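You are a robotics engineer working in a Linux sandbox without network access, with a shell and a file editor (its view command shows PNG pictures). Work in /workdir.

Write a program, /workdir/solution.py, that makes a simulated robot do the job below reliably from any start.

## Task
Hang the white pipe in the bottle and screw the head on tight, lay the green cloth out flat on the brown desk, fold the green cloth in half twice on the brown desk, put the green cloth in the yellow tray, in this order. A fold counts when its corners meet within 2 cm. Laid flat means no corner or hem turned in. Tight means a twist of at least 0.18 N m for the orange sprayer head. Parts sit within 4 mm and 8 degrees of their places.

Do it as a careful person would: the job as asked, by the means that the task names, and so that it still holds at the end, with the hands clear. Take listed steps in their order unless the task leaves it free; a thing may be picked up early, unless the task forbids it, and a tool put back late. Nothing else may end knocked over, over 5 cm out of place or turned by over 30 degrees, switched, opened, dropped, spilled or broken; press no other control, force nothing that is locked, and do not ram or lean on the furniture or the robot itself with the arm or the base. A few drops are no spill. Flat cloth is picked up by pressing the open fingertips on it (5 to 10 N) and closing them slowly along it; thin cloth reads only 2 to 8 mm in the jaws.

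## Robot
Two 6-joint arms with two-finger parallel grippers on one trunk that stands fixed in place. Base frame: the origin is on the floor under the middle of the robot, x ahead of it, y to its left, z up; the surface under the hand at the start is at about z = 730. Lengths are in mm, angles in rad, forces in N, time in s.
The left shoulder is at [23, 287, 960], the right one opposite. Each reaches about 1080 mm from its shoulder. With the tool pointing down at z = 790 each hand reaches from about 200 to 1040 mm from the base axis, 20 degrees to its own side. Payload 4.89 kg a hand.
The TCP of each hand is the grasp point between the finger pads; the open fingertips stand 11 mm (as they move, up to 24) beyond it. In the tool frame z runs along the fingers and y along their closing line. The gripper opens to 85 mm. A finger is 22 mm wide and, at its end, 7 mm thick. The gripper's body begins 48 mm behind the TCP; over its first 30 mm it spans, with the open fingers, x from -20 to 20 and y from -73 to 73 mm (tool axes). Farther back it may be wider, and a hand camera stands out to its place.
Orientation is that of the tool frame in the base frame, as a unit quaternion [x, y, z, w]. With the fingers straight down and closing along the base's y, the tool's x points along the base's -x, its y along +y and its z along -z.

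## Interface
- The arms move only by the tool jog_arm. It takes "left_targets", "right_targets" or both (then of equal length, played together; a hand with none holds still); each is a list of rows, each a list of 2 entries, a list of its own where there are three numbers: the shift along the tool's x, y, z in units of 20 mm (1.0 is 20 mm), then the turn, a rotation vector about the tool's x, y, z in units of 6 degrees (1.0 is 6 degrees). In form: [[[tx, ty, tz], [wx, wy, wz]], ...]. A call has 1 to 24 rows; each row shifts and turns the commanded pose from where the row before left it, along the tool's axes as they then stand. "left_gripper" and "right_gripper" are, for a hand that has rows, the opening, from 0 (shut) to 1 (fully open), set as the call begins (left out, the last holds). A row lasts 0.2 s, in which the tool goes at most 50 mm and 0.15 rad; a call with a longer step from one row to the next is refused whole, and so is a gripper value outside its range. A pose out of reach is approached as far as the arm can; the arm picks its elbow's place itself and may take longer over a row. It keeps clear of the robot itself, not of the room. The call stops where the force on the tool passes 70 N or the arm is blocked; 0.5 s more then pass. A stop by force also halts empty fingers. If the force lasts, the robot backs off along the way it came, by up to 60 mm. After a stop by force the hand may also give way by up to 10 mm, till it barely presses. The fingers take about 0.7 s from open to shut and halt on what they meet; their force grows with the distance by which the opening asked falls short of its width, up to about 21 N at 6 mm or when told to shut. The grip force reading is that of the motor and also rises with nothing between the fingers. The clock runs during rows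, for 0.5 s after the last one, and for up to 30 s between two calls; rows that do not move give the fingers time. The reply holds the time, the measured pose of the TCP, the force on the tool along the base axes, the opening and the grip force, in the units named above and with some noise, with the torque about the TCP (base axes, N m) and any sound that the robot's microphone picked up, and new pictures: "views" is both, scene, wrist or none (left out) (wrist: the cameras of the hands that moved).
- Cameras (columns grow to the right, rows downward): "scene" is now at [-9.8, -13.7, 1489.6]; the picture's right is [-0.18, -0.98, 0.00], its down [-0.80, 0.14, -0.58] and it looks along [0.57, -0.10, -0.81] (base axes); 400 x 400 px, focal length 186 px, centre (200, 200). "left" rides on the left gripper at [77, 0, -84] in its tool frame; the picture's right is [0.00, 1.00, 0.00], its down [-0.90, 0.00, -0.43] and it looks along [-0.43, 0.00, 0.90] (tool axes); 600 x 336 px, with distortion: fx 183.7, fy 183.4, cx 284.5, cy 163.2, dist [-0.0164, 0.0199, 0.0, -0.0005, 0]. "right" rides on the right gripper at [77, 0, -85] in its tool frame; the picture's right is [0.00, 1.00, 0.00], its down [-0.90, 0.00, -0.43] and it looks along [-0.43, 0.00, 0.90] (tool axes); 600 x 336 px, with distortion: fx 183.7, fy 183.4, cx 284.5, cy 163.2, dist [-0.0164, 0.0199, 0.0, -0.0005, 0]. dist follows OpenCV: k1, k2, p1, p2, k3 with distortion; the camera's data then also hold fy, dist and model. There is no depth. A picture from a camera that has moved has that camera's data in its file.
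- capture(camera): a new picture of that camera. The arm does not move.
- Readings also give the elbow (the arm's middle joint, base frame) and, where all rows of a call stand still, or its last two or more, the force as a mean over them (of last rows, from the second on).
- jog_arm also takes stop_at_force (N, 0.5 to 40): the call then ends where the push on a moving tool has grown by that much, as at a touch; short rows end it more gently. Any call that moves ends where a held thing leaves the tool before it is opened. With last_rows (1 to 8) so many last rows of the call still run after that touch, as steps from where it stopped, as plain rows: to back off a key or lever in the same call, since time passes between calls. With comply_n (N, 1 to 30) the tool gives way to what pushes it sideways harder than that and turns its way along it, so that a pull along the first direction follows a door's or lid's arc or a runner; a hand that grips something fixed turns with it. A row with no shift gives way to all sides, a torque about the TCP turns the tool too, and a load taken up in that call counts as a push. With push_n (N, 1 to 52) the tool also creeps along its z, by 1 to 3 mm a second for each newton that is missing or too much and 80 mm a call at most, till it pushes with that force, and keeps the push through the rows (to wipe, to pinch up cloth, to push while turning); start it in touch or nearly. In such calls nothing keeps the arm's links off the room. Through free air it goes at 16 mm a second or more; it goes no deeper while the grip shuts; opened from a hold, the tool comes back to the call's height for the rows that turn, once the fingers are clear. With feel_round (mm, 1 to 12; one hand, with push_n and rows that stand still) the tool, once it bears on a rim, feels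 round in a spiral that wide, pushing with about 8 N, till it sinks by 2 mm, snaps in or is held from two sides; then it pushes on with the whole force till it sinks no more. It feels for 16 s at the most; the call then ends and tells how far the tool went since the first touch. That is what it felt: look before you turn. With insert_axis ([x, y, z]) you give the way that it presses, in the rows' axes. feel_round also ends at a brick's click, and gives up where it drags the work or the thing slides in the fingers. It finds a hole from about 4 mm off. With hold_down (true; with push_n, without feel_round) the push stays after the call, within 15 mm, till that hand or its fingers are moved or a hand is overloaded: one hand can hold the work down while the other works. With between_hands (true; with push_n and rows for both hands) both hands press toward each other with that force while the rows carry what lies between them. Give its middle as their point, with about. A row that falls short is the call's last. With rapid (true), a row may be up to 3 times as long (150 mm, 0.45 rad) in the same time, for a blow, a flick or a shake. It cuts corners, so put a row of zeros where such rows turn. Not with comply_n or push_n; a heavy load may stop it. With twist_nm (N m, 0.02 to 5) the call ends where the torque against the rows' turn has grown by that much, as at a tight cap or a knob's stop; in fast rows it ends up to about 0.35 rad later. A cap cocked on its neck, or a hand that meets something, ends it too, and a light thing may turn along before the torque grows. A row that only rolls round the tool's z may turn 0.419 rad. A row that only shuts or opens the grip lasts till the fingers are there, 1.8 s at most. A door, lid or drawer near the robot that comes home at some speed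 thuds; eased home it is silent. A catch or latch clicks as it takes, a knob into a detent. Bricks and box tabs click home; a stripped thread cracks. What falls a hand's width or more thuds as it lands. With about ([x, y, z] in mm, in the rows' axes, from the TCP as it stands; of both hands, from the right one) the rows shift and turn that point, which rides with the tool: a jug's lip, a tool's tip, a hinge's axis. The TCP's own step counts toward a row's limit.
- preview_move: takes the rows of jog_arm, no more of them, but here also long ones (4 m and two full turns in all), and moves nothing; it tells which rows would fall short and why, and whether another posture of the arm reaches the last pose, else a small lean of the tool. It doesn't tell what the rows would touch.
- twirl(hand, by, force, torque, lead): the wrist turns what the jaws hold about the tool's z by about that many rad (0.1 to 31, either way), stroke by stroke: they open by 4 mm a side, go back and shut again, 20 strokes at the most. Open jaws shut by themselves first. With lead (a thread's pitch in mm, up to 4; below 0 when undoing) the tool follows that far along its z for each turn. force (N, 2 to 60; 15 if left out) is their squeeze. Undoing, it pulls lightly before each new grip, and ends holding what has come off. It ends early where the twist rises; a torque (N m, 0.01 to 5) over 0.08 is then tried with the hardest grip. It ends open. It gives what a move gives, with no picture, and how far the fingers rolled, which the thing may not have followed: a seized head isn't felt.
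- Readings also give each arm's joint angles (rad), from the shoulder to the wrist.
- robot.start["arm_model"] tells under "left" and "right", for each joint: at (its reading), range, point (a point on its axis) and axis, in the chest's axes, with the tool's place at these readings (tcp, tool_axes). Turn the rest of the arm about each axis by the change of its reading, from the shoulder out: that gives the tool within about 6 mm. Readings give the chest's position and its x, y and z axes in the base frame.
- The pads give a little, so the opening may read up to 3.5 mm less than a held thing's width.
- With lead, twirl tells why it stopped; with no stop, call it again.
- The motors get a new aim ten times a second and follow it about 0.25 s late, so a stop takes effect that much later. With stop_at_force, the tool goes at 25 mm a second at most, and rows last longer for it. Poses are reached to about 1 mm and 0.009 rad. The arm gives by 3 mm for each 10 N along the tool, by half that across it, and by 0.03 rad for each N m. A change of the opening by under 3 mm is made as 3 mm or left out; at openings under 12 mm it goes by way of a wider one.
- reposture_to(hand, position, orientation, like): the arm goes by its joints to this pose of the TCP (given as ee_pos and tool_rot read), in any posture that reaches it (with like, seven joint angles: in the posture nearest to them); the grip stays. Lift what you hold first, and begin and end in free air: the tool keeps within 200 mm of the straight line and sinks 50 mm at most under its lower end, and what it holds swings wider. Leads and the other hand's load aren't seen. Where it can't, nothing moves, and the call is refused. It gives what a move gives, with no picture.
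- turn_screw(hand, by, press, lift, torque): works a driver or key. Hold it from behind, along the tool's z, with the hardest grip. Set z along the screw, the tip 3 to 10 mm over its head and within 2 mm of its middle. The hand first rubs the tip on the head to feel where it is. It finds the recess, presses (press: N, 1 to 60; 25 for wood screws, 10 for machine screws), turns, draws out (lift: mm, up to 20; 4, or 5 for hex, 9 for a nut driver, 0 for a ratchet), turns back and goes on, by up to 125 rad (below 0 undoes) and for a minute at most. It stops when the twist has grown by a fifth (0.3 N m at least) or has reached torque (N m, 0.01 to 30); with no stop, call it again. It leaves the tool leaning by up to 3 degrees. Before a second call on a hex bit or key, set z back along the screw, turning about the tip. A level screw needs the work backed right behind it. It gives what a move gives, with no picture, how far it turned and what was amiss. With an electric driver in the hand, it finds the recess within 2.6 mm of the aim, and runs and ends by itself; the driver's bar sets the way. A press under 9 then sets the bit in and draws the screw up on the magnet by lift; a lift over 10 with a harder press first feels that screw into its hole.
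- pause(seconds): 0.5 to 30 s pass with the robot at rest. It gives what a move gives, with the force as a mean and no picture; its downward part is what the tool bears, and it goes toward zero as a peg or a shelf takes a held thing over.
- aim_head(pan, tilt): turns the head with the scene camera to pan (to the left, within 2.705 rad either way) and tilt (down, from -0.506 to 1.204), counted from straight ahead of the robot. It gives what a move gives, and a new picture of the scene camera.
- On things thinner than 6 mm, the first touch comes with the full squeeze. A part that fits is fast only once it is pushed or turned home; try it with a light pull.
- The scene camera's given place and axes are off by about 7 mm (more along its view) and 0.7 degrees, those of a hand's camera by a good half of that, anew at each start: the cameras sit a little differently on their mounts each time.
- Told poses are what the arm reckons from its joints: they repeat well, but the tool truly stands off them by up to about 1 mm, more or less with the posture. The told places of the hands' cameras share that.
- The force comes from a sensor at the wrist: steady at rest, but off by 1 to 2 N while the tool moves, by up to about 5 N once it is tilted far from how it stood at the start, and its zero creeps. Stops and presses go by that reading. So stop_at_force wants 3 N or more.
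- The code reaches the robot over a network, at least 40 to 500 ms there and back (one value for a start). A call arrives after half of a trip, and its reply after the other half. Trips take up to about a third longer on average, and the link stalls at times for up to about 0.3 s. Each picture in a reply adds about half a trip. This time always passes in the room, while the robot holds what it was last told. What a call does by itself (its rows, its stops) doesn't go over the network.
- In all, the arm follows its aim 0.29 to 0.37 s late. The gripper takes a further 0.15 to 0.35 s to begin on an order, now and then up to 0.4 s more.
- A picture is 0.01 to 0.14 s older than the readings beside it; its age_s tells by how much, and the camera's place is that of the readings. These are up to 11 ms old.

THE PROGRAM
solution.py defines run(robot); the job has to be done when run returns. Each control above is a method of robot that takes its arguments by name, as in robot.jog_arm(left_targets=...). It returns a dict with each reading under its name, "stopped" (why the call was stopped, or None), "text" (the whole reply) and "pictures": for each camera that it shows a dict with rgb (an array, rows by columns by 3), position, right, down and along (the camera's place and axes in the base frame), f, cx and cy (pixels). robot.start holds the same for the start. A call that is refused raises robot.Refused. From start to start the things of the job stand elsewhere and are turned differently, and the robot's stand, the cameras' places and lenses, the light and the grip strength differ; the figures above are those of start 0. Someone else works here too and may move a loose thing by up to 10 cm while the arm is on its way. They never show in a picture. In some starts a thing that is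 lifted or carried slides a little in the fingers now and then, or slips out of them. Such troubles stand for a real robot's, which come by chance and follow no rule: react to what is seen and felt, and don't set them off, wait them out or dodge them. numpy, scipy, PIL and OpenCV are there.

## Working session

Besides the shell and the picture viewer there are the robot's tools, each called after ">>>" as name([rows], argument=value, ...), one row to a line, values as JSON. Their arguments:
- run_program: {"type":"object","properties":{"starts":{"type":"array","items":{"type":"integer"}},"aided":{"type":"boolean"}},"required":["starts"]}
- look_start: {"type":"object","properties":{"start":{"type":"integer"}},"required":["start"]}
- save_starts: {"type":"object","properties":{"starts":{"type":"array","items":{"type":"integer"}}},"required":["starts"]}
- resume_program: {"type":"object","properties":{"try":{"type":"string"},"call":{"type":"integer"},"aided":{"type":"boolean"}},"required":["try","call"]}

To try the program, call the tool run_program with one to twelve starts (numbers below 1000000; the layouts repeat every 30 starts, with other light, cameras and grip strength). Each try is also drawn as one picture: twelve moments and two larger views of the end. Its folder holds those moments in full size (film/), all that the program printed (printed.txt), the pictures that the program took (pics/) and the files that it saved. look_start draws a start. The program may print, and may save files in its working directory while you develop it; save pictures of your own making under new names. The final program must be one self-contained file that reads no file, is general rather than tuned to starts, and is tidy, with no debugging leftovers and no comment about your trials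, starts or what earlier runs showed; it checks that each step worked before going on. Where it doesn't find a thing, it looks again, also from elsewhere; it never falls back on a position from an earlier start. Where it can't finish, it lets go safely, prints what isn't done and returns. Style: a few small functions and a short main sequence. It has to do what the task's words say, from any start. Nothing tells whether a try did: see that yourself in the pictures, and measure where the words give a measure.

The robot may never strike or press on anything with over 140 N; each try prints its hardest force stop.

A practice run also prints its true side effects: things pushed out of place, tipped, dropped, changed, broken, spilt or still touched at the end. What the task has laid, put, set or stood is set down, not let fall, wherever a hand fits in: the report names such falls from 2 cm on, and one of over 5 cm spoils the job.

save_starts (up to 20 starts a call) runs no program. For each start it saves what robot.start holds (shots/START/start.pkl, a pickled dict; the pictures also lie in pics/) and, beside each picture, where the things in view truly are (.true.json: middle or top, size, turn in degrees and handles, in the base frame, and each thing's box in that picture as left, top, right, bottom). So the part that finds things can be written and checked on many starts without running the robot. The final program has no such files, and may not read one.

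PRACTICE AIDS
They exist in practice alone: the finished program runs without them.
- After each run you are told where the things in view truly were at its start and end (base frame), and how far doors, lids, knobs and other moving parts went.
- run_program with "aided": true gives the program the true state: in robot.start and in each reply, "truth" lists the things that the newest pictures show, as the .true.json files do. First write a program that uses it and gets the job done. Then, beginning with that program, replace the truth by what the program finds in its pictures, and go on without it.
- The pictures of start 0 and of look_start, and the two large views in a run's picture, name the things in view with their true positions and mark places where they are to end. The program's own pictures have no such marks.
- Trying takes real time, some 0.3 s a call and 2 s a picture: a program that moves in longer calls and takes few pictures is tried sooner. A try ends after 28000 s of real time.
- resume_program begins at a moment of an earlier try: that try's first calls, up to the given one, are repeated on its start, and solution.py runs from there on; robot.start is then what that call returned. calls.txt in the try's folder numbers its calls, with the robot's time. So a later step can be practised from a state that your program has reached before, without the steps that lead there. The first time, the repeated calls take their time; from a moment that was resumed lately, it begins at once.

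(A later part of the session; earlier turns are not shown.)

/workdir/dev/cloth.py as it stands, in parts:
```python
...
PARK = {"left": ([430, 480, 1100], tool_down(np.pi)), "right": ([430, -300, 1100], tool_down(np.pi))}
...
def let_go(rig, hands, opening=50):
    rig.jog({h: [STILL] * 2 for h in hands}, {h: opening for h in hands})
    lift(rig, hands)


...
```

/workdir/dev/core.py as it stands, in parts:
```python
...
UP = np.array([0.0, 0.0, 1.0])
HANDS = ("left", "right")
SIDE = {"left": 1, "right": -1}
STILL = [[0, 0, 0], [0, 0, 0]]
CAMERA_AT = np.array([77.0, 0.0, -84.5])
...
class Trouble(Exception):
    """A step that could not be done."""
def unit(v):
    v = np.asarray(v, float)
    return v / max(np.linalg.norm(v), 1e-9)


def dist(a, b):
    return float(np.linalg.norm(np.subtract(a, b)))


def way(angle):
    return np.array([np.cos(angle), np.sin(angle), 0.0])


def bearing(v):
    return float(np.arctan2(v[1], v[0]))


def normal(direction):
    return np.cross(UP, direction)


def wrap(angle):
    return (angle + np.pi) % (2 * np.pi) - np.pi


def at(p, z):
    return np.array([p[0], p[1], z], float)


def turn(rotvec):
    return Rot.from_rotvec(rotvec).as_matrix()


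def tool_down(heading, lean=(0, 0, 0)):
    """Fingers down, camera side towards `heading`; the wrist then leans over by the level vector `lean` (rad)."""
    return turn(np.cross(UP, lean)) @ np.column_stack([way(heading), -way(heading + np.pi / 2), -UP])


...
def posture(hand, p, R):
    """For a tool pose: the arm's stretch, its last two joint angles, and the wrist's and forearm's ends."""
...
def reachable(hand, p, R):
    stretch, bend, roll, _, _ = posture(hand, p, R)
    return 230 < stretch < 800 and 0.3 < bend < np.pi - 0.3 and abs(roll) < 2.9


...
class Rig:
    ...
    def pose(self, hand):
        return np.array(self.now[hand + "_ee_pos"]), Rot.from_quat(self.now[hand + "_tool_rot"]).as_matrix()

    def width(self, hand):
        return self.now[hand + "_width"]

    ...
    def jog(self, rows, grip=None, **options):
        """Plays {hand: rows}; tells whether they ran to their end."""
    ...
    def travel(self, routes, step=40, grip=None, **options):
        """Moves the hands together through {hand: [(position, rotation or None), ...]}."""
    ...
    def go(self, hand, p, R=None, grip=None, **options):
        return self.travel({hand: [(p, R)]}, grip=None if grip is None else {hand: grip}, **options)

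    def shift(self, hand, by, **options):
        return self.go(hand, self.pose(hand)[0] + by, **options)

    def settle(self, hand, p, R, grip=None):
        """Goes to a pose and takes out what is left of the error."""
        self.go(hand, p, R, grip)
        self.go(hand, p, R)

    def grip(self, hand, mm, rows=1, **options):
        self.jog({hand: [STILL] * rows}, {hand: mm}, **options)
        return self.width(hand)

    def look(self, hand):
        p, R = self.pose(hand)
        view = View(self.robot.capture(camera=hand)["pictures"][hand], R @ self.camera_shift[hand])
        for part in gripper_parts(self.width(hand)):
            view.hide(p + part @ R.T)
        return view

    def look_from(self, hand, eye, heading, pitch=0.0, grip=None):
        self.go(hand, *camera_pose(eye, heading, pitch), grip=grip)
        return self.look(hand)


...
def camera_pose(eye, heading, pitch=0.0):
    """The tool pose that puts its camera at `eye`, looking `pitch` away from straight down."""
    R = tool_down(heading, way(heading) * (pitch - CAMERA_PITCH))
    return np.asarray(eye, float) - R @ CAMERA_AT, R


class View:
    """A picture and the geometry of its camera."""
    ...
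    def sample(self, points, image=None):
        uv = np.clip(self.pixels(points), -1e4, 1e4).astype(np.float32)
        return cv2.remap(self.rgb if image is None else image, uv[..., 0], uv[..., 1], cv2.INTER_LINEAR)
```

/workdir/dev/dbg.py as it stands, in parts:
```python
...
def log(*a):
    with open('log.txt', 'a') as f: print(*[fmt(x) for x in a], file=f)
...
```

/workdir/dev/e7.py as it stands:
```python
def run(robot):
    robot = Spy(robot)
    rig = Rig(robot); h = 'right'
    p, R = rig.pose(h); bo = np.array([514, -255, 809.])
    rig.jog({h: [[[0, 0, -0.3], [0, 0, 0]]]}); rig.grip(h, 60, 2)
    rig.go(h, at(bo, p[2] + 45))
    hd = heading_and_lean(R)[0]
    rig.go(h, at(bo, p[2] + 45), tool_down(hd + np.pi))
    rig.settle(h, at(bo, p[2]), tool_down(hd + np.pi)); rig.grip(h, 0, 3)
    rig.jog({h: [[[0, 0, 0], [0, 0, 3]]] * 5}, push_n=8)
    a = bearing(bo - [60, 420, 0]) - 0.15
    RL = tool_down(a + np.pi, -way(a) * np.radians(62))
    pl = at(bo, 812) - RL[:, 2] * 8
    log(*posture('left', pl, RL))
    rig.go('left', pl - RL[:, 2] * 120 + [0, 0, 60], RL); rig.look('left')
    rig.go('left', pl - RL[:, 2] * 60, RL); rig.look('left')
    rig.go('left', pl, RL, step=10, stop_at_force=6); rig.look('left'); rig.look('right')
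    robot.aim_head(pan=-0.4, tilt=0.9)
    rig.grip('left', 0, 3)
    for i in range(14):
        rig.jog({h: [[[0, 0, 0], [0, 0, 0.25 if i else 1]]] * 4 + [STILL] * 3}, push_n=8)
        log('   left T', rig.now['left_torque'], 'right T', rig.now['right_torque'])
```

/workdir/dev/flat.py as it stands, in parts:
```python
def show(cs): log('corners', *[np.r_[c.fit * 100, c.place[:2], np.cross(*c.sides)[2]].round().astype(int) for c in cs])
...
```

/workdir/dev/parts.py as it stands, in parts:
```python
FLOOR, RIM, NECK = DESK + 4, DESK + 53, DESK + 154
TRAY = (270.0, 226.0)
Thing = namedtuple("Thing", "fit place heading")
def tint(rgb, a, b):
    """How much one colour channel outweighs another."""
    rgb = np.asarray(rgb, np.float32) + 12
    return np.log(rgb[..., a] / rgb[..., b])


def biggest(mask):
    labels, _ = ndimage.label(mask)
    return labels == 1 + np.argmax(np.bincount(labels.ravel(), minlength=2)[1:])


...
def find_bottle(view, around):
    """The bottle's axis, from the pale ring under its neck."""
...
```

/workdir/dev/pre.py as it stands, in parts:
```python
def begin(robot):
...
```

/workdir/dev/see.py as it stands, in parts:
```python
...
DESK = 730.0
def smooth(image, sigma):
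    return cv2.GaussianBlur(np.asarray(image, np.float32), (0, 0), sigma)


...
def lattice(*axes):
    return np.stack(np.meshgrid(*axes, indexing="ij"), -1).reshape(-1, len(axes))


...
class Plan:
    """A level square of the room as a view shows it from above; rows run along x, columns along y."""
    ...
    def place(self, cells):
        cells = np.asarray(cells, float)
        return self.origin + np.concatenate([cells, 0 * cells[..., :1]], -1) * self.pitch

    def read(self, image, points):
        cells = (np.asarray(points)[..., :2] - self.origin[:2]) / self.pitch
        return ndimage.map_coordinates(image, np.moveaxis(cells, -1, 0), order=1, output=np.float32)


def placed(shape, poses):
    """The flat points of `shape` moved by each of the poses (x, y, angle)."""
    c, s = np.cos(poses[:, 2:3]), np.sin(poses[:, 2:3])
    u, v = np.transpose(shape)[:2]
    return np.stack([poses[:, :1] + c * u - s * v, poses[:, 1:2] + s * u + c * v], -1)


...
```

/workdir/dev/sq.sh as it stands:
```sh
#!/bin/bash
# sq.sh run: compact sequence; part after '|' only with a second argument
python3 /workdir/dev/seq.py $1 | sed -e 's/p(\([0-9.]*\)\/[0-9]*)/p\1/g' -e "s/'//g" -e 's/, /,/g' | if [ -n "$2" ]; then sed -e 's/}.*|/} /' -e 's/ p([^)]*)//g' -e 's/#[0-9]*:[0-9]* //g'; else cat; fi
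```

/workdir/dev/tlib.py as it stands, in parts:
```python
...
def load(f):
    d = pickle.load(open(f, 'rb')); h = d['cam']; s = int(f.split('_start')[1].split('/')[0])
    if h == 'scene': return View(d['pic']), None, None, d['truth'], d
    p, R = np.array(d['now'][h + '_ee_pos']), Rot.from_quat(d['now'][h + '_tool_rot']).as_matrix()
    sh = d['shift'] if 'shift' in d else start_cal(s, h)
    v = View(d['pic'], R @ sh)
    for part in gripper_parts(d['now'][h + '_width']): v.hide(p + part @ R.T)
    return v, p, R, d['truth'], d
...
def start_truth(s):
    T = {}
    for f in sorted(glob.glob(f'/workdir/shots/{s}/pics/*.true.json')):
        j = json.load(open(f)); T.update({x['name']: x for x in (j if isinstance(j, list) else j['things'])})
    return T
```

View /workdir/tmp/m.png

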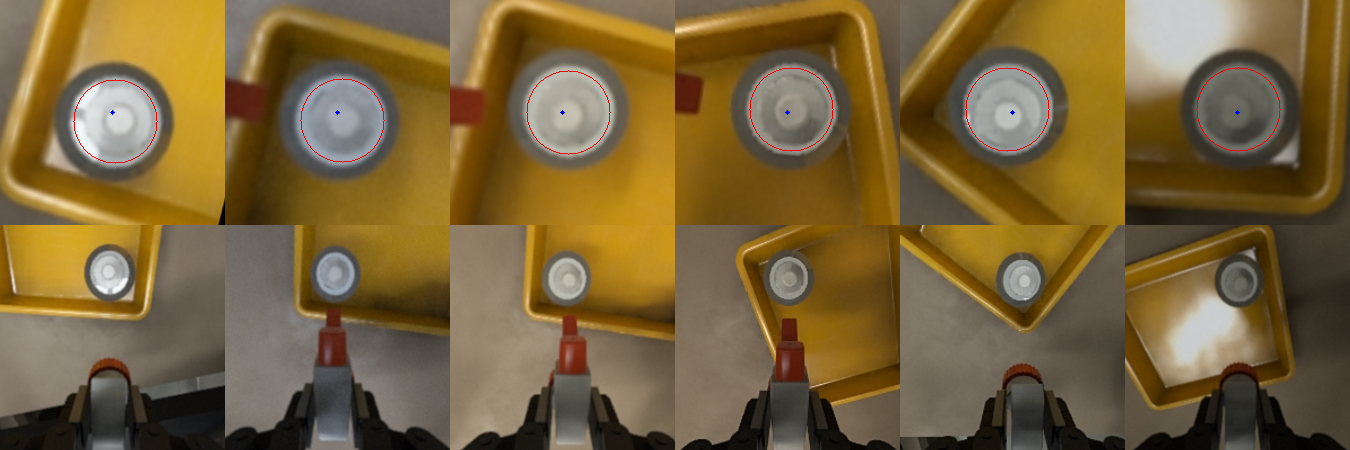

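```bash
cd /workdir/dev; cp bottle.py bottle_old.py; cat >> parts.py <<'E'


def rough_place(view, strength):
    """The desk point in the middle of the largest patch where a colour is strong, as the scene camera shows it."""
    plan = Plan(view, [640, 0], 560, DESK + 30, 5.0)
    patch = biggest((smooth(strength(plan.rgb), 1) > 0) & plan.seen & (abs(plan.points[..., 0] - 640) < 380))
    return at(plan.points[patch].mean(0), DESK) if patch.any() else None


def pipe_direction(view, p, R, top, down):
    """The way that the held pipe points (tool frame), from a view of its side; None if it does not show."""
    pale = smooth(tint(view.rgb, 2, 0) + np.log(view.rgb[..., 2] + 12.0), 0.6)
    poses = lattice(np.arange(-7, 7.5), [0], np.arange(-0.5, 0.5, 0.008)) + [0, 0, np.arctan2(down[2], down[0])]
    poses[:, :2] = top[::2] + poses[:, :1] * [down[2], -down[0]]
    tube, left, right = (view.sample(p + placed(lattice(np.arange(40, 150, 4), [v]), poses) @ R.T[::2], pale) for v in (0, 6, -6))
    ridge = np.clip(abs(2 * tube - left - right) - abs(left - right), 0, 0.3).mean(1)
    angle = poses[np.argmax(ridge), 2]
    log('! pd %d %.1f' % (ridge.max() * 100, np.degrees(wrap(angle - np.arctan2(down[2], down[0])))), ((poses[np.argmax(ridge), :2] - top[::2]) @ [down[2], -down[0]]).round())
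    return np.array([np.cos(angle), 0, np.sin(angle)]) if ridge.max() > 0.12 else None
E
cat > bottle.py <<'E'


# ---- The tray and the bottle

BASE = {hand: np.array([60.0, 420.0 * SIDE[hand], DESK]) for hand in HANDS}
STUB, BODY, LIP = 10.8, 18.0, 14.5
ABOVE = NECK + 100


def fly(rig, p, R, grip=None):
    """Takes the right hand to a pose over the tray without touching the bottle."""
    here = rig.pose("right")[0]
    if here[2] < ABOVE - 5:
        rig.go("right", at(here, ABOVE))
    rig.travel({"right": [(at(p, max(p[2], ABOVE)), R), (p, R)]}, grip=grip and {"right": grip})
    rig.go("right", p, R)


def holds(rig, width):
    return abs(rig.width("right") - width) < 2.5


def rolled(p, R, lowest, highest):
    """R turned about the fingers until the right wrist's roll lies between two angles."""
    roll = posture("right", p, R)[2]
    return R @ turn(UP * (np.clip(roll, lowest, highest) - roll))


def sightings(rig, find, around, least):
    """Whatever `find` makes out near a point, from one viewpoint after another."""
    for dx, dy in 2 * [(-40, 0), (-150, 70), (50, -70), (40, 130), (-130, -70), (110, 30)]:
        eye = np.clip(at(around, 1090) + [dx, dy, 0], [300, -320, 0], [720, 300, 1090])
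        fly(rig, *camera_pose(eye, np.pi, 0.25), grip=85)
        thing = find(rig.look("right"), around)
        tell(rig, find, thing)
        if thing.fit > least:
            yield thing
    raise Trouble("no luck with the " + find.__name__[5:])


def find_neck(rig, neck):
    """Looks straight down on the bottle from two opposite sides; tells where its neck is, if it shows."""
    seen = []
    for R in 3 * [tool_down(1.0), tool_down(1.0 + np.pi)]:
        fly(rig, at(neck - R @ CAMERA_AT, ABOVE), R)
        bottle = find_bottle(rig.look("right"), neck)
        tell(rig, find_bottle, bottle)
        seen = seen[-1:] + [bottle.place] if bottle.fit > 0.8 and dist(bottle.place, neck) < 15 else []
        if len(seen) == 2 and dist(*seen) < 10:
            tell(rig, find_bottle, Thing(1, np.mean(seen, 0), 0))
            return np.mean(seen, 0)
        neck = bottle.place if bottle.fit > 0.6 else neck
    raise Trouble("lost sight of the bottle")


def clearance(p, R, neck):
    """How far the hand and its camera stay from the bottle's axis."""
    return min(dist((p + R @ part)[:2], neck[:2]) for part in ([0, 40, -60], [0, -40, -60], [60, 0, -85]))


def rim_grasp(tray, neck, by):
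    """A place to take the tray's rim that is clear of the bottle and in easy reach all the way."""
    def ease(grasp):
        p, R = grasp
        return min(clearance(p, R, neck), 130) + 0.2 * p[1] - 0.1 * p[0] - 999 * (not all(reachable("right", q, R) for q in (p, p + by)))

    sides = [(way(tray.heading + k * np.pi / 2), TRAY[k % 2] / 2 - 5) for k in range(4)]
    return max(((at(tray.place + half * out + s * normal(out), RIM + 7), tool_down(bearing(out) + side))
                for out, half in sides for s in (-40, 0, 40) for side in (np.pi / 2, -np.pi / 2)), key=ease)


def slide_tray(rig, around, target):
    """Slides the tray by its rim to `target(tray, neck)`; tells the tray, the bottle's place and how far they went."""
    moved = np.zeros(3)
    for _ in range(5):
        tray = next(sightings(rig, find_tray, around, 0.6))
        neck = next(sightings(rig, find_bottle, tray.place, 0.6)).place
        by = target(tray, neck, moved) - tray.place
        if np.linalg.norm(by) < 20:
            return tray, neck, moved
        p, R = rim_grasp(tray, neck, by)
        fly(rig, p + 45 * UP, R, 44)
        around = tray.place
        if rig.go("right", p, R, step=8, stop_at_force=5) and abs(rig.grip("right", 0, 3) - LIP) < 4:
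            rig.go("right", p + by, R, step=10)
            around, moved = around + at(rig.pose("right")[0] - p, 0), moved + at(rig.pose("right")[0] - p, 0)
        log('! rim', rig.width('right'), by.round())
        let_go(rig, ["right"], 40)
    raise Trouble("the tray would not slide")


def work_place(tray, neck, moved):
    """Where the tray has to stand for both hands to get at the bottle."""
    return at([min(max(tray.place[0] + 510 - neck[0], 440), tray.place[0]), -275], DESK)


def pipe_grasp(pipe):
    out = way(pipe.heading)
    R = tool_down(pipe.heading, 0.2 * out)
    p = at(pipe.place + 19 * out - 13 * R[:, 2], FLOOR + 27.5)
    return p, rolled(p, R, -2.95, 2.95)


def head_grasp(head):
    p = at(head.place, FLOOR + 57)
    return p, min((tool_down(head.heading + a) for a in (0, np.pi)), key=lambda R: abs(posture("right", p, R)[2]))


def pick(rig, find, grasp, width, around):
    """Picks up the pipe or the head; tells how it lay and where the hand took it."""
    for thing in sightings(rig, find, around, 0.62):
        p, R = grasp(thing)
        fly(rig, p - 80 * R[:, 2], R, 60)
        close = find(rig.look("right"), thing.place)
        tell(rig, find, close)
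        if close.fit > 0.7 and dist(close.place, thing.place) < 15:
            p, R = grasp(close)
            rig.settle("right", p - 40 * R[:, 2], R, width + 20)
            if rig.go("right", p, R, step=5, stop_at_force=4) and abs(rig.grip("right", 0, 3) - width) < 2.5:
                rig.go("right", at(p, ABOVE), step=20)
                if holds(rig, width):
                    return close, p, R
            log('! missed', rig.width('right'))
            rig.grip("right", width + 20, 2)


def put_back(rig, p, R, width):
    """Sets what the hand may still hold down where it was taken."""
    if rig.width("right") > 3:
        fly(rig, p + 40 * UP, R)
        rig.go("right", p, R, step=4, stop_at_force=4)
        rig.grip("right", width + 20, 2)


def stand_up(rig, neck, top, down):
    """Holds the pipe upright over the neck, as the left camera confirms; tells the hand's rotation, or None."""
    leaning = tool_down(-2.9, -1.3 * way(-2.9))
    rig.go("right", at(neck, NECK + 190), tool_down(-2.9))
    for _ in range(3):
        R = turn(np.cross(leaning @ down, -UP)) @ leaning
        rig.settle("right", at(neck, NECK + 172) - R @ top, R)
        seen = pipe_direction(rig.look_from("left", at(neck + 280 * Y, 1150), np.pi / 2, 0.95), *rig.pose("right"), top, down)
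        if seen is None or dist(seen, down) < 0.022:
            break
        down = seen
    rig.go("left", *PARK["left"])
    return None if seen is None else R


def hang_pipe(rig, tray, neck):
    for _ in range(5):
        pipe, p, R = pick(rig, find_pipe, pipe_grasp, STUB, tray.place)
        top = R.T @ (at(pipe.place + 16 * way(pipe.heading), FLOOR + 12.5) - p) * [1, 0, 1]
        down = unit(R.T @ (-way(pipe.heading) - 0.07 * UP) * [1, 0, 1])
        neck = find_neck(rig, neck)
        upright = stand_up(rig, neck, top, down) if holds(rig, STUB) else None
        if upright is not None:
            if rig.go("right", at(neck, NECK + 42) - upright @ top, upright, step=5, stop_at_force=3):
                rig.go("right", at(neck, NECK + 8) - upright @ top, upright, step=2, stop_at_force=4)
            height = (rig.pose("right")[0] + upright @ top)[2] - NECK
            log('! seat', height, rig.now['stopped'] and 'stop')
            if rig.now["stopped"] and height < 24:
                rig.grip("right", 35, 2)
                rig.shift("right", 80 * UP)
                return neck
            rig.go("right", at(rig.pose("right")[0], NECK + 190), step=15)
        put_back(rig, p, R, STUB)
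    raise Trouble("the pipe would not go into the bottle")


def hold_bottle(rig, neck):
    toward = way(bearing(neck - BASE["left"]) - 0.15)
    R = tool_down(bearing(-toward), -toward)
    p = at(neck, FLOOR + 84) - 8 * R[:, 2]
    rig.go("left", p - 130 * R[:, 2] + 40 * UP, R, grip=85)
    rig.settle("left", p - 70 * R[:, 2], R)
    rig.go("left", p, R, step=8, stop_at_force=6)
    log('! hold', rig.grip('left', 0, 3))
    return abs(rig.width("left") - 53) < 4


def leave_bottle(rig):
    rig.grip("left", 85, 2)
    rig.shift("left", -120 * rig.pose("left")[1][:, 2])
    rig.go("left", *PARK["left"])


def head_height(rig):
    return rig.pose("right")[0][2] - NECK


def set_head_on(rig, neck):
    """Lowers the held head over the neck; tells whether it reached the thread."""
    R = rolled(at(neck, ABOVE), tool_down(np.pi), -2.85, -2.85)
    fly(rig, at(neck, NECK + 82), R)
    rig.go("right", at(neck, NECK + 42), R, step=3, stop_at_force=5)
    log('! touch', head_height(rig))
    for _ in range(2):
        if head_height(rig) > 53:
            rig.jog({"right": [STILL] * 3}, push_n=12, feel_round=5)
            log('! felt', head_height(rig))
    return holds(rig, BODY) and 47 < head_height(rig) < 53


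def twist(rig, angle, **options):
    n = int(np.ceil(angle / 0.2))
    return rig.jog({"right": [[[0, 0, 0], [0, 0, np.degrees(angle / n) / 6]]] * n + [STILL] * 2}, push_n=8, **options)


def regrip(rig):
    """Takes the head again half a turn back."""
    rig.shift("right", 2 * UP)
    rig.grip("right", 50, 2)
    p, R = rig.pose("right")
    rig.travel({"right": [(p + 40 * UP, R @ turn(-UP * a)) for a in (0, np.pi / 2, np.pi)]})
    rig.settle("right", p + 18 * UP, R @ turn(-UP * np.pi))
    rig.go("right", p, step=5, stop_at_force=5)
    rig.grip("right", 0, 3)


def tighten(rig):
    """Turns the head until the twist rises, then in small steps until it is firm; tells whether it got there."""
    rig.jog({"right": [STILL] * 3}, push_n=12)
    idle, careful = rig.now["right_torque"][2], 0
    for _ in range(45):
        room = 2.92 - posture("right", *rig.pose("right"))[2]
        if room < 0.1:
            regrip(rig)
        elif careful:
            twist(rig, 0.05)
            careful -= 1
            log('! T', rig.now["right_torque"][2] - idle)
            if rig.now["right_torque"][2] - idle > 0.3:
                return head_height(rig) < 49
        elif not twist(rig, min(room, 4.2), twist_nm=0.15):
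            careful = 10
            log('! snug', head_height(rig))
    return False


def screw_head(rig, tray, neck):
    for _ in range(4):
        _, p, R = pick(rig, find_head, head_grasp, BODY, tray.place)
        neck = find_neck(rig, neck)
        if hold_bottle(rig, neck) and set_head_on(rig, find_neck(rig, neck)):
            break
        rig.go("right", at(rig.pose("right")[0], ABOVE))
        leave_bottle(rig)
        put_back(rig, p, R, BODY)
    else:
        raise Trouble("the head would not go onto the neck")
    tight = tighten(rig)
    rig.shift("right", 2 * UP)
    let_go(rig, ["right"], 50)
    leave_bottle(rig)
    if not tight:
        raise Trouble("the head did not come tight")
E
cat > tell.py <<'E'

def tell(rig, find, thing):
    kind = find.__name__[5:]; T = rig.robot.truth
    t = T.get({'tray': 'yellow tray', 'pipe': 'suction pipe', 'head': 'orange sprayer head', 'bottle': 'small bottle'}[kind])
    if not t: return log('! %s%d' % (kind[0], thing.fit * 100))
    c, a = at(t['centre'], DESK), np.radians(t['yaw'])
    if kind == 'pipe': c = c + 62.5 * way(thing.heading)
    if kind == 'head': c = c + 14.5 * way(a)
    log('! %s%d/%.0f' % (kind[0], thing.fit * 100, dist(c, thing.place)))
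E
cat > e34.py <<'E'

def run(robot):
    robot, rig = begin(robot)
    rig.go('left', *PARK['left'])
    try:
        guess = rough_place(View(robot.start['pictures']['scene']), lambda rgb: tint(rgb, 0, 2) - 0.9)
        tray, neck, moved = slide_tray(rig, guess, work_place)
        neck = hang_pipe(rig, tray, neck)
        screw_head(rig, tray, neck)
        home = tray.place - moved
        slide_tray(rig, tray.place, lambda *_: home)
    except Trouble as e: log('! TROUBLE', e)
    T = robot.truth; log('! end', np.array(T['orange sprayer head']['centre'])[2], np.array(T['suction pipe']['centre'])[2], 't%d' % rig.now['t'])
E
./mk.sh core.py see.py parts.py cloth.py dbg.py pre.py tell.py bottle.py e34.py; cat seq.py
cat > t_s.py <<'E'
exec(open('/workdir/dev/tlib.py').read()); exec(open('parts.py').read())
for s in range(30):
    d=pickle.load(open(f'/workdir/shots/{s}/start.pkl','rb')); v=View(d['pictures']['scene']); T=start_truth(s)
    a=rough_place(v,lambda rgb:tint(rgb,0,2)-0.9); b=rough_place(v,lambda rgb:tint(rgb,1,0)-0.05)
    print(s,int(dist(a[:2],T['round tray']['top'][:2])),None if b is None else int(dist(b[:2],T['green cloth']['centre'][:2])),end=' | ')
for n in ([400,-360],[540,-360],[540,-130],[400,-130]): print(np.round(posture('left',*camera_pose(at(at(n,0)+[0,280,0],1150),np.pi/2,.95))[:3],1))
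E
python3 t_s.py
```

```text
#!/usr/bin/env python3
"""seq.py run: per start, the sequence of surveys and sweeps"""
import sys,glob,re
for r in sorted(glob.glob(f'/workdir/runs/{sys.argv[1]}_start*'), key=lambda r: int(r.split('start')[1])):
    out=[];op='';ok=''
    for l in open(r+'/log.txt'):
        m=re.search(r'cloth \[\[.*\]\] ([0-9.]+) top',l)
        if m: op=m.group(1)[-2:] if m.group(1)[0]=='0' else '100'
        if 'capture' in l and 'survey' in l: out.append('%s:%s'%(l.split()[0],op))
        m=re.search(r"^#\d+ t\d+ pinch\S* \{[^}]*gripper': 0.0\}",l)
        if m and 'push_n' not in l: out.append('p('+','.join('%s/%s'%w for w in re.findall(r' w([0-9.]+) g(\d+)',l))+')')
        if 'span' in l: out.append(('D' if 'diag' in l else 'S')+l.split('span')[1].split()[0].split('.')[0])
        if 'left the tool' in l: out.append('SLIP')
        if 'out of reach' in l: out.append('REACH')
        if 'blocked' in l or 'its limit' in l: out.append('HIT')
        if l.startswith('!'): out.append(l[1:].strip())
    print(r.split('start')[1]+':',' '.join(out))
0 35 25 | 1 12 17 | 2 31 48 | 3 40 23 | 4 62 28 | 5 39 24 | 6 26 18 | 7 12 11 | 8 13 26 | 9 20 21 | 10 22 58 | 11 34 13 | 12 31 45 | 13 54 567 | 14 5 17 | 15 9 17 | 16 23 5 | 17 41 298 | 18 35 10 | 19 54 38 | 20 33 328 | 21 15 13 | 22 18 9 | 23 24 16 | 24 23 14 | 25 31 15 | 26 10 9 | 27 8 14 | 28 50 33 | 29 43 17 | [589.5   1.9   0.8]
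[668.2   2.    0.9]
[555.9   2.1   1.3]
[464.6   2.    1.2]
```

>>> run_program(starts=[101,103,104,105,108,111,119,120,121,125,126,127], aided=true)

```text
start 101: the program ran to its end; ended at 191 s after 119 calls; force stops 0; side effects: none; picture: runs/042_start101/film.png
truly, at the start (base frame, mm): small bottle middle [690.0, -290.0, 809.0], turned -34.0 degrees; suction pipe middle [542.0, -256.0, 741.0], turned -34.0 degrees; orange sprayer head middle [622.0, -364.0, 764.0], turned -34.0 degrees; green cloth middle [595.0, 271.0, 751.0], its own corners [[631.0, 279.0, 733.0], [664.0, 188.0, 757.0], [587.0, 191.0, 731.0], [611.0, 375.0, 732.0]], 21% lying open; brown desk top [663.0, 5.0, 730.0], turned -90.0 degrees; round tray top [593.0, -291.0, 734.0], turned -34.0 degrees; yellow tray middle [593.0, -291.0, 756.0], turned -34.0 degrees
truly, at the end (base frame, mm): small bottle middle [537.0, -272.0, 809.0], turned -33.0 degrees; suction pipe middle [387.0, -237.0, 741.0], turned -33.0 degrees; orange sprayer head middle [470.0, -347.0, 764.0], turned -33.0 degrees; green cloth middle [595.0, 271.0, 751.0], its own corners [[631.0, 279.0, 733.0], [664.0, 188.0, 757.0], [587.0, 191.0, 731.0], [611.0, 375.0, 732.0]], 21% lying open; brown desk top [663.0, 5.0, 730.0], turned -90.0 degrees; round tray top [440.0, -274.0, 734.0], turned -33.0 degrees; yellow tray middle [440.0, -274.0, 756.0], turned -33.0 degrees

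start 103: the program ran to its end; ended at 283 s after 148 calls; force stops 0; side effects: none; picture: runs/042_start103/film.png
truly, at the start (base frame, mm): small bottle middle [652.0, -375.0, 809.0], turned 79.0 degrees; suction pipe middle [677.0, -525.0, 741.0], turned 79.0 degrees; orange sprayer head middle [747.0, -410.0, 764.0], turned 79.0 degrees; green cloth middle [632.0, 118.0, 747.0], its own corners [[664.0, 131.0, 731.0], [702.0, 34.0, 758.0], [634.0, 27.0, 731.0], [644.0, 222.0, 732.0]], 22% lying open; brown desk top [613.0, -145.0, 730.0], turned -90.0 degrees; round tray top [690.0, -465.0, 734.0], turned 79.0 degrees; yellow tray middle [690.0, -465.0, 756.0], turned 79.0 degrees
truly, at the end (base frame, mm): small bottle middle [644.0, -373.0, 809.0], turned 75.0 degrees; suction pipe middle [643.0, -374.0, 823.0], turned -68.0 degrees; orange sprayer head middle [659.0, -378.0, 902.0], turned 162.0 degrees; green cloth middle [632.0, 118.0, 747.0], its own corners [[664.0, 131.0, 731.0], [702.0, 34.0, 758.0], [634.0, 27.0, 731.0], [644.0, 222.0, 732.0]], 22% lying open; brown desk top [613.0, -145.0, 730.0], turned -90.0 degrees; round tray top [683.0, -462.0, 734.0], turned 78.0 degrees; yellow tray middle [683.0, -462.0, 756.0], turned 78.0 degrees

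start 104: the program ran to its end; ended at 677 s after 260 calls; force stops 2, the hardest at 81 N; side effects: none; picture: runs/042_start104/film.png
truly, at the start (base frame, mm): small bottle middle [813.0, -188.0, 809.0], turned 10.0 degrees; suction pipe middle [682.0, -265.0, 741.0], turned 10.0 degrees; orange sprayer head middle [814.0, -289.0, 764.0], turned 10.0 degrees; green cloth middle [648.0, 342.0, 751.0], its own corners [[664.0, 322.0, 731.0], [677.0, 253.0, 740.0], [669.0, 350.0, 776.0], [697.0, 434.0, 731.0]], 23% lying open; brown desk top [713.0, 5.0, 730.0], turned -90.0 degrees; round tray top [743.0, -255.0, 734.0], turned 10.0 degrees
truly, at the end (base frame, mm): small bottle middle [801.0, -188.0, 809.0], turned 6.0 degrees; suction pipe middle [800.0, -187.0, 823.0], turned -68.0 degrees; orange sprayer head middle [815.0, -194.0, 902.0], turned 155.0 degrees; green cloth middle [648.0, 342.0, 751.0], its own corners [[664.0, 322.0, 731.0], [677.0, 253.0, 740.0], [669.0, 350.0, 776.0], [697.0, 434.0, 731.0]], 23% lying open; brown desk top [713.0, 5.0, 730.0], turned -90.0 degrees; round tray top [734.0, -257.0, 734.0], turned 10.0 degrees; yellow tray middle [734.0, -257.0, 756.0], turned 10.0 degrees

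start 105: the program ran to its end; ended at 198 s after 130 calls; force stops 0; side effects: none; picture: runs/042_start105/film.png
truly, at the start (base frame, mm): small bottle middle [771.0, -363.0, 809.0], turned -34.0 degrees; suction pipe middle [623.0, -328.0, 741.0], turned -34.0 degrees; orange sprayer head middle [702.0, -437.0, 764.0], turned -34.0 degrees; green cloth middle [657.0, 351.0, 756.0], its own corners [[699.0, 347.0, 740.0], [696.0, 268.0, 737.0], [587.0, 325.0, 821.0], [729.0, 423.0, 732.0]], 20% lying open; brown desk top [713.0, 5.0, 730.0], turned -90.0 degrees; round tray top [674.0, -363.0, 734.0], turned -34.0 degrees; yellow tray middle [674.0, -363.0, 756.0], turned -34.0 degrees
truly, at the end (base frame, mm): small bottle middle [536.0, -274.0, 809.0], turned -34.0 degrees; suction pipe middle [388.0, -239.0, 741.0], turned -34.0 degrees; orange sprayer head middle [467.0, -348.0, 764.0], turned -34.0 degrees; green cloth middle [657.0, 351.0, 756.0], its own corners [[699.0, 347.0, 740.0], [696.0, 268.0, 737.0], [587.0, 325.0, 821.0], [729.0, 423.0, 732.0]], 20% lying open; brown desk top [713.0, 5.0, 730.0], turned -90.0 degrees; round tray top [438.0, -274.0, 734.0], turned -34.0 degrees; yellow tray middle [438.0, -274.0, 756.0], turned -34.0 degrees

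start 108: the program ran to its end; ended at 519 s after 224 calls; force stops 0; side effects: none; picture: runs/042_start108/film.png
truly, at the start (base frame, mm): small bottle middle [649.0, -154.0, 809.0], turned 137.0 degrees; suction pipe middle [789.0, -211.0, 741.0], turned 137.0 degrees; orange sprayer head middle [728.0, -92.0, 764.0], turned 137.0 degrees; green cloth middle [617.0, 284.0, 753.0], its own corners [[675.0, 263.0, 750.0], [654.0, 193.0, 740.0], [570.0, 248.0, 731.0], [677.0, 356.0, 744.0]], 19% lying open; brown desk top [713.0, 5.0, 730.0], turned -90.0 degrees; round tray top [745.0, -169.0, 734.0], turned 137.0 degrees; yellow tray middle [745.0, -169.0, 756.0], turned 137.0 degrees
truly, at the end (base frame, mm): small bottle middle [649.0, -153.0, 809.0], turned 130.0 degrees; suction pipe middle [649.0, -153.0, 823.0], turned -71.0 degrees; orange sprayer head middle [635.0, -146.0, 902.0], turned -25.0 degrees; green cloth middle [617.0, 284.0, 753.0], its own corners [[675.0, 263.0, 750.0], [654.0, 193.0, 740.0], [570.0, 248.0, 731.0], [677.0, 356.0, 744.0]], 19% lying open; brown desk top [713.0, 5.0, 730.0], turned -90.0 degrees; round tray top [746.0, -166.0, 734.0], turned 137.0 degrees; yellow tray middle [746.0, -166.0, 756.0], turned 137.0 degrees

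start 111: the program ran to its end; ended at 364 s after 157 calls; force stops 4, the hardest at 96 N; side effects: none; picture: runs/042_start111/film.png
truly, at the start (base frame, mm): small bottle middle [798.0, -325.0, 809.0], turned -1.0 degrees; suction pipe middle [655.0, -376.0, 741.0], turned -1.0 degrees; orange sprayer head middle [780.0, -424.0, 764.0], turned -1.0 degrees; green cloth middle [615.0, 275.0, 753.0], its own corners [[646.0, 264.0, 731.0], [611.0, 183.0, 747.0], [531.0, 244.0, 750.0], [693.0, 351.0, 732.0]], 22% lying open; brown desk top [713.0, -45.0, 730.0], turned -90.0 degrees; round tray top [717.0, -378.0, 734.0], turned -1.0 degrees
truly, at the end (base frame, mm): small bottle middle [798.0, -324.0, 809.0], turned -1.0 degrees; suction pipe middle [798.0, -325.0, 823.0], turned -67.0 degrees; orange sprayer head middle [812.0, -330.0, 902.0], turned 156.0 degrees; green cloth middle [615.0, 275.0, 753.0], its own corners [[646.0, 264.0, 731.0], [611.0, 183.0, 747.0], [531.0, 244.0, 750.0], [693.0, 351.0, 732.0]], 22% lying open; brown desk top [713.0, -45.0, 730.0], turned -90.0 degrees; round tray top [713.0, -378.0, 734.0], turned 0.0 degrees; yellow tray middle [713.0, -378.0, 756.0], turned 0.0 degrees

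start 119: the program ran to its end; ended at 279 s after 153 calls; force stops 0; side effects: none; picture: runs/042_start119/film.png
truly, at the start (base frame, mm): small bottle middle [647.0, -321.0, 809.0], turned -171.0 degrees; suction pipe middle [778.0, -245.0, 741.0], turned -171.0 degrees; orange sprayer head middle [646.0, -220.0, 764.0], turned -171.0 degrees; green cloth middle [563.0, 337.0, 750.0], its own corners [[594.0, 314.0, 731.0], [555.0, 227.0, 743.0], [533.0, 284.0, 733.0], [634.0, 406.0, 732.0]], 20% lying open; brown desk top [613.0, 5.0, 730.0], turned -90.0 degrees; round tray top [717.0, -254.0, 734.0], turned -171.0 degrees; yellow tray middle [717.0, -254.0, 756.0], turned -171.0 degrees
truly, at the end (base frame, mm): small bottle middle [644.0, -319.0, 809.0], turned -172.0 degrees; suction pipe middle [645.0, -319.0, 823.0], turned -67.0 degrees; orange sprayer head middle [632.0, -309.0, 902.0], turned -37.0 degrees; green cloth middle [563.0, 337.0, 750.0], its own corners [[594.0, 314.0, 731.0], [555.0, 227.0, 743.0], [533.0, 284.0, 733.0], [634.0, 406.0, 732.0]], 20% lying open; brown desk top [613.0, 5.0, 730.0], turned -90.0 degrees; round tray top [715.0, -249.0, 734.0], turned -170.0 degrees; yellow tray middle [715.0, -249.0, 756.0], turned -170.0 degrees

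start 120: the program ran to its end; ended at 199 s after 125 calls; force stops 0; side effects: none; picture: runs/042_start120/film.png
truly, at the start (base frame, mm): small bottle middle [513.0, -252.0, 809.0], turned 88.0 degrees; suction pipe middle [563.0, -395.0, 741.0], turned 88.0 degrees; orange sprayer head middle [613.0, -270.0, 764.0], turned 88.0 degrees; green cloth middle [594.0, 196.0, 753.0], its own corners [[619.0, 189.0, 734.0], [629.0, 97.0, 747.0], [576.0, 127.0, 737.0], [641.0, 296.0, 732.0]], 19% lying open; brown desk top [613.0, -95.0, 730.0], turned -90.0 degrees; round tray top [566.0, -333.0, 734.0], turned 88.0 degrees; yellow tray middle [566.0, -333.0, 756.0], turned 88.0 degrees
truly, at the end (base frame, mm): small bottle middle [512.0, -194.0, 809.0], turned 88.0 degrees; suction pipe middle [513.0, -194.0, 823.0], turned -36.0 degrees; orange sprayer head middle [612.0, -213.0, 764.0], turned 88.0 degrees; green cloth middle [594.0, 196.0, 753.0], its own corners [[619.0, 189.0, 734.0], [629.0, 97.0, 747.0], [576.0, 127.0, 737.0], [641.0, 296.0, 732.0]], 19% lying open; brown desk top [613.0, -95.0, 730.0], turned -90.0 degrees; round tray top [565.0, -276.0, 734.0], turned 88.0 degrees; yellow tray middle [565.0, -276.0, 756.0], turned 88.0 degrees

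start 121: the program ran to its end; ended at 167 s after 92 calls; force stops 0; side effects: none; picture: runs/042_start121/film.png
truly, at the start (base frame, mm): small bottle middle [596.0, -223.0, 809.0], turned 64.0 degrees; suction pipe middle [582.0, -374.0, 741.0], turned 64.0 degrees; orange sprayer head middle [679.0, -281.0, 764.0], turned 64.0 degrees; green cloth middle [635.0, 143.0, 752.0], its own corners [[660.0, 129.0, 731.0], [658.0, 44.0, 746.0], [577.0, 119.0, 761.0], [695.0, 240.0, 732.0]], 22% lying open; brown desk top [713.0, -145.0, 730.0], turned -90.0 degrees; round tray top [610.0, -319.0, 734.0], turned 64.0 degrees; yellow tray middle [610.0, -319.0, 756.0], turned 64.0 degrees
truly, at the end (base frame, mm): small bottle middle [509.0, -177.0, 809.0], turned 64.0 degrees; suction pipe middle [495.0, -327.0, 741.0], turned 64.0 degrees; orange sprayer head middle [592.0, -235.0, 764.0], turned 64.0 degrees; green cloth middle [635.0, 143.0, 752.0], its own corners [[660.0, 129.0, 731.0], [658.0, 44.0, 746.0], [577.0, 119.0, 761.0], [695.0, 240.0, 732.0]], 22% lying open; brown desk top [713.0, -145.0, 730.0], turned -90.0 degrees; round tray top [523.0, -273.0, 734.0], turned 64.0 degrees; yellow tray middle [523.0, -273.0, 756.0], turned 64.0 degrees

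start 125: the program ran to its end; ended at 255 s after 127 calls; force stops 0; side effects: none; picture: runs/042_start125/film.png
truly, at the start (base frame, mm): small bottle middle [686.0, -351.0, 809.0], turned -155.0 degrees; suction pipe middle [792.0, -242.0, 741.0], turned -155.0 degrees; orange sprayer head middle [658.0, -254.0, 764.0], turned -155.0 degrees; green cloth middle [691.0, 148.0, 754.0], its own corners [[717.0, 157.0, 735.0], [756.0, 76.0, 739.0], [649.0, 139.0, 787.0], [696.0, 270.0, 731.0]], 23% lying open; brown desk top [713.0, -145.0, 730.0], turned -90.0 degrees; round tray top [736.0, -267.0, 734.0], turned -155.0 degrees; yellow tray middle [736.0, -267.0, 756.0], turned -155.0 degrees
truly, at the end (base frame, mm): small bottle middle [513.0, -357.0, 809.0], turned -154.0 degrees; suction pipe middle [514.0, -357.0, 823.0], turned -64.0 degrees; orange sprayer head middle [635.0, -478.0, 760.0], turned 126.0 degrees; green cloth middle [691.0, 148.0, 754.0], its own corners [[717.0, 157.0, 735.0], [756.0, 76.0, 739.0], [649.0, 139.0, 787.0], [696.0, 270.0, 731.0]], 23% lying open; brown desk top [713.0, -145.0, 730.0], turned -90.0 degrees; round tray top [561.0, -273.0, 734.0], turned -155.0 degrees; yellow tray middle [561.0, -273.0, 756.0], turned -155.0 degrees

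start 126: the program ran to its end; ended at 551 s after 217 calls; force stops 0; side effects: none; picture: runs/042_start126/film.png
truly, at the start (base frame, mm): small bottle middle [437.0, -352.0, 809.0], turned -162.0 degrees; suction pipe middle [555.0, -257.0, 741.0], turned -162.0 degrees; orange sprayer head middle [421.0, -253.0, 764.0], turned -162.0 degrees; green cloth middle [584.0, 294.0, 752.0], its own corners [[612.0, 296.0, 731.0], [642.0, 221.0, 745.0], [592.0, 204.0, 731.0], [602.0, 397.0, 731.0]], 20% lying open; brown desk top [613.0, -45.0, 730.0], turned -90.0 degrees; round tray top [496.0, -275.0, 734.0], turned -162.0 degrees; yellow tray middle [496.0, -275.0, 756.0], turned -162.0 degrees
truly, at the end (base frame, mm): small bottle middle [444.0, -354.0, 809.0], turned -159.0 degrees; suction pipe middle [443.0, -355.0, 823.0], turned -42.0 degrees; orange sprayer head middle [405.0, -258.0, 764.0], turned -165.0 degrees; green cloth middle [584.0, 294.0, 752.0], its own corners [[612.0, 296.0, 731.0], [642.0, 221.0, 745.0], [592.0, 204.0, 731.0], [602.0, 397.0, 731.0]], 20% lying open; brown desk top [613.0, -45.0, 730.0], turned -90.0 degrees; round tray top [497.0, -275.0, 734.0], turned -162.0 degrees; yellow tray middle [497.0, -275.0, 756.0], turned -162.0 degrees

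start 127: the program ran to its end; ended at 304 s after 149 calls; force stops 0; side effects: none; picture: runs/042_start127/film.png
truly, at the start (base frame, mm): small bottle middle [753.0, -465.0, 809.0], turned -93.0 degrees; suction pipe middle [706.0, -321.0, 741.0], turned -93.0 degrees; orange sprayer head middle [654.0, -444.0, 764.0], turned -93.0 degrees; green cloth middle [571.0, 212.0, 749.0], its own corners [[601.0, 203.0, 731.0], [627.0, 126.0, 739.0], [527.0, 196.0, 766.0], [609.0, 334.0, 732.0]], 23% lying open; brown desk top [663.0, -45.0, 730.0], turned -90.0 degrees; round tray top [702.0, -382.0, 734.0], turned -93.0 degrees; yellow tray middle [702.0, -382.0, 756.0], turned -93.0 degrees
truly, at the end (base frame, mm): small bottle middle [745.0, -469.0, 809.0], turned -94.0 degrees; suction pipe middle [744.0, -469.0, 823.0], turned -68.0 degrees; orange sprayer head middle [757.0, -479.0, 902.0], turned 139.0 degrees; green cloth middle [571.0, 212.0, 749.0], its own corners [[601.0, 203.0, 731.0], [627.0, 126.0, 739.0], [527.0, 196.0, 766.0], [609.0, 334.0, 732.0]], 23% lying open; brown desk top [663.0, -45.0, 730.0], turned -90.0 degrees; round tray top [699.0, -383.0, 734.0], turned -94.0 degrees; yellow tray middle [699.0, -383.0, 756.0], turned -94.0 degrees
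```

```bash
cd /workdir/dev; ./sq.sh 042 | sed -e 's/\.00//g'
```

```text
101: t91/1 b93/1 rim 13.70 [-152.0,16.0,0.0] t91/1 b92/1 p37/92 p100/2 p97/6 REACH REACH REACH missed 0 p68/177 p37/161 p100/5 p95/6 REACH REACH REACH missed 0 p100/2 p98/5 REACH REACH REACH missed 0 p36/95 p43/91 p100/2 p96/6 REACH REACH REACH missed 0 p71/177 p35/160 p100/4 p94/6 REACH REACH REACH missed 0 p100/1 p96/6 REACH REACH REACH missed 0 p34/93 TROUBLE no luck with the pipe end 764 741 t191
103: t94/3 b81/2 rim 14 [-140.0,190.0,0.0] t98/2 b74/1 p92/1 p91/5 b89/2 b97/4 b100/2 pd 30 1.6 2 pd 30 -0.7 1 seat 16.09 stop h88/2 h81/2 b100/2 b98/4 b100/1 hold 52.70 b100/3 b100/3 b100/2 touch 56.80 felt 50.90 snug 45.80 T 0.08 T 0.36 t16/15 t83/8 b69/52 rim 14 [147.0,-190.0,0.0] t94/3 b73/49 end 902 823 t282
104: t97/3 b83/3 rim 14 [-300.0,-19.0,0.0] t98/4 b81/3 p50/4 p100/4 p92/5 b99/3 b99/1 b100/1 pd 29 -6.6 2 pd 29 -1.1 1 seat 22.04 stop h100/2 h99/1 b100/3 b100/1 b100/1 hold 52.10 b100/3 b100/1 b100/1 touch 63.90 felt 54.30 felt 54.20 h100/3 h99/1 b100/4 b100/1 b100/1 hold 52.10 b100/3 b100/1 b100/1 touch 64.40 felt 54.90 felt 55 h100/2 h100/0 b100/4 b98/1 b100/1 hold 52.10 b100/3 b99/1 b100/1 touch 56.50 felt 50.70 snug 45.70 T 0.29 T 0.21 T 0.55 t57/4 t95/5 b71/160 HIT HIT rim 75.60 [301.0,17.0,0.0] SLIP t60/4 b74/43 rim 14 [292.0,17.0,0.0] t85/0 b50/3 b43/315 b56/64 b74/18 end 902 823 t676
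105: t98/3 b89/1 rim 14 [-234.0,91.0,0.0] t93/2 b90/1 p50/94 p100/2 p96/6 REACH REACH REACH missed 0 p90/2 p97/6 REACH REACH REACH missed 0 p100/5 p95/6 REACH REACH REACH missed 0 p100/1 p96/6 REACH REACH REACH missed 0 p41/2 p35/1 p100/2 p95/7 REACH REACH REACH missed 0 p89/2 p96/6 REACH REACH REACH missed 0 p100/5 p97/6 REACH REACH REACH missed 0 p100/1 p96/7 REACH REACH REACH missed 0 p31/126 TROUBLE no luck with the pipe end 764 741 t197
108: t95/1 b91/1 rim 14.10 [-138.0,-106.0,0.0] t92/2 b81/3 p100/2 p96/5 b100/1 b100/1 b100/0 pd 28 -1.1 3 seat 14.08 stop h84/1 h100/1 b100/0 b100/0 b100/0 hold 53.20 b100/1 b99/1 b100/0 touch 53.20 felt 53.20 felt 53 h87/2 h100/2 b100/1 b100/0 b100/1 hold 52.80 b100/1 b100/0 b100/1 touch 67.70 felt 58.30 felt 58.40 h88/1 h100/1 b100/1 b100/1 b100/0 hold 52.40 b100/0 b100/1 b100/0 touch 58.20 felt 52.10 snug 43.80 T 0.31 t92/1 b63/15 rim 14.10 [137.0,105.0,0.0] t95/1 b70/1 end 902 823 t519
111: t92/3 b87/2 rim 13.90 [-275.0,105.0,0.0] t81/2 b81/2 p52/2 p100/5 p93/3 b98/1 b93/2 b100/1 pd 29 0.2 4 seat 14.98 stop h100/1 h100/1 b100/1 b97/2 b100/1 hold 53.70 b100/1 b97/2 b100/1 touch 50.70 snug 43.90 T 0.21 T 0.24 T 0.50 t92/3 b76/158 HIT HIT rim 52.70 [270.0,-103.0,0.0] SLIP t92/3 b74/159 HIT HIT rim 13.90 [270.0,-103.0,0.0] t88/2 b63/21 end 902 823 t362
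119: t92/1 b89/2 rim 13.90 [-136.0,-22.0,0.0] t91/1 b64/2 p100/5 p97/4 b84/2 b82/1 b100/1 pd 29 0.2 0 seat 13.68 stop h59/2 h100/5 h100/1 b100/2 b100/1 b100/1 hold 52.40 b100/2 b100/0 b100/1 touch 50.20 snug 42.40 T 0.30 T 0.43 t-42/30 t0/19 t78/2 b73/47 rim 13.90 [132.0,22.0,0.0] t-48/31 t1/19 t92/1 b77/46 end 902 823 t279
120: t92/2 b89/1 rim 14.10 [-2.0,57.0,0.0] t92/2 b87/2 p99/1 p95/6 b96/1 b99/1 b100/1 pd 28 2.5 -1 pd 28 -3.0 -3 pd 27 0.7 -2 seat 17.05 stop h78/2 h65/2 h54/2 h80/1 h59/2 h100/1 h64/2 h47/4 h67/1 h45/1 h83/2 h64/1 h55/1 h75/1 h59/2 h100/1 h61/2 h47/4 h67/0 h47/1 TROUBLE no luck with the head end 764 823 t198
121: t97/1 b78/2 rim 14.10 [-84.0,45.0,0.0] t99/1 b73/147 p62/132 p37/3 p64/2 p100/14 p40/56 p100/3 p43/34 p100/3 p48/34 p70/2 p50/34 p61/2 p65/3 p100/14 p43/56 p100/3 p46/34 p100/3 p51/33 p70/2 p55/4 TROUBLE no luck with the pipe end 764 741 t167
125: t96/2 b86/1 rim 14 [-175.0,-6.0,0.0] t96/2 b87/3 p100/2 p96/2 b98/3 b100/2 b100/0 pd 23 -1.6 -3 pd 26 -0.2 -4 seat 15.98 stop h32/4 h93/2 h100/2 b100/2 b100/2 b100/0 hold 53.50 b100/3 b100/2 b100/1 SLIP touch 41.30 h37/36 h25/262 h40/42 h36/36 h25/262 h33/41 h37/35 h26/263 h41/41 h35/35 h25/263 h36/22 TROUBLE no luck with the head end 760 823 t254
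126: t96/2 b97/1 p100/2 p99/4 b96/3 b98/1 b100/2 pd 25 -5.3 3 pd 27 0.2 4 seat 16.37 stop h42/1 h100/2 h100/1 b100/2 b100/1 b100/2 hold 53.70 b100/2 b100/1 b100/1 touch 67.80 felt 67.70 felt 58.70 h45/1 h100/1 h100/1 b100/2 b100/1 b100/1 hold 53.70 b100/2 b100/1 b100/1 touch 65.50 felt 55.80 felt 55.90 h49/1 h100/1 h100/1 b100/2 b100/1 b100/2 hold 53.70 b100/1 b100/1 b100/1 touch 62.50 felt 53 h50/1 h100/1 h100/0 b100/2 b100/1 b100/1 hold 53.70 b100/2 b100/1 b100/2 touch 72.30 felt 72.10 felt 62.60 TROUBLE the head would not go onto the neck end 764 823 t550
127: t97/2 b90/2 rim 14 [-241.0,108.0,0.0] t95/2 b77/1 p81/4 p100/15 p100/2 p97/3 b95/0 b98/2 b100/1 pd 27 1.1 2 seat 14.78 stop h97/1 h99/1 b100/1 b100/2 b100/2 hold 53.20 b100/1 b98/2 b100/1 touch 50.90 snug 42.50 T 0.17 T 0.13 T 0.48 t95/2 b71/40 rim 14 [240.0,-109.0,0.0] t97/3 b74/49 end 902 823 t303
```

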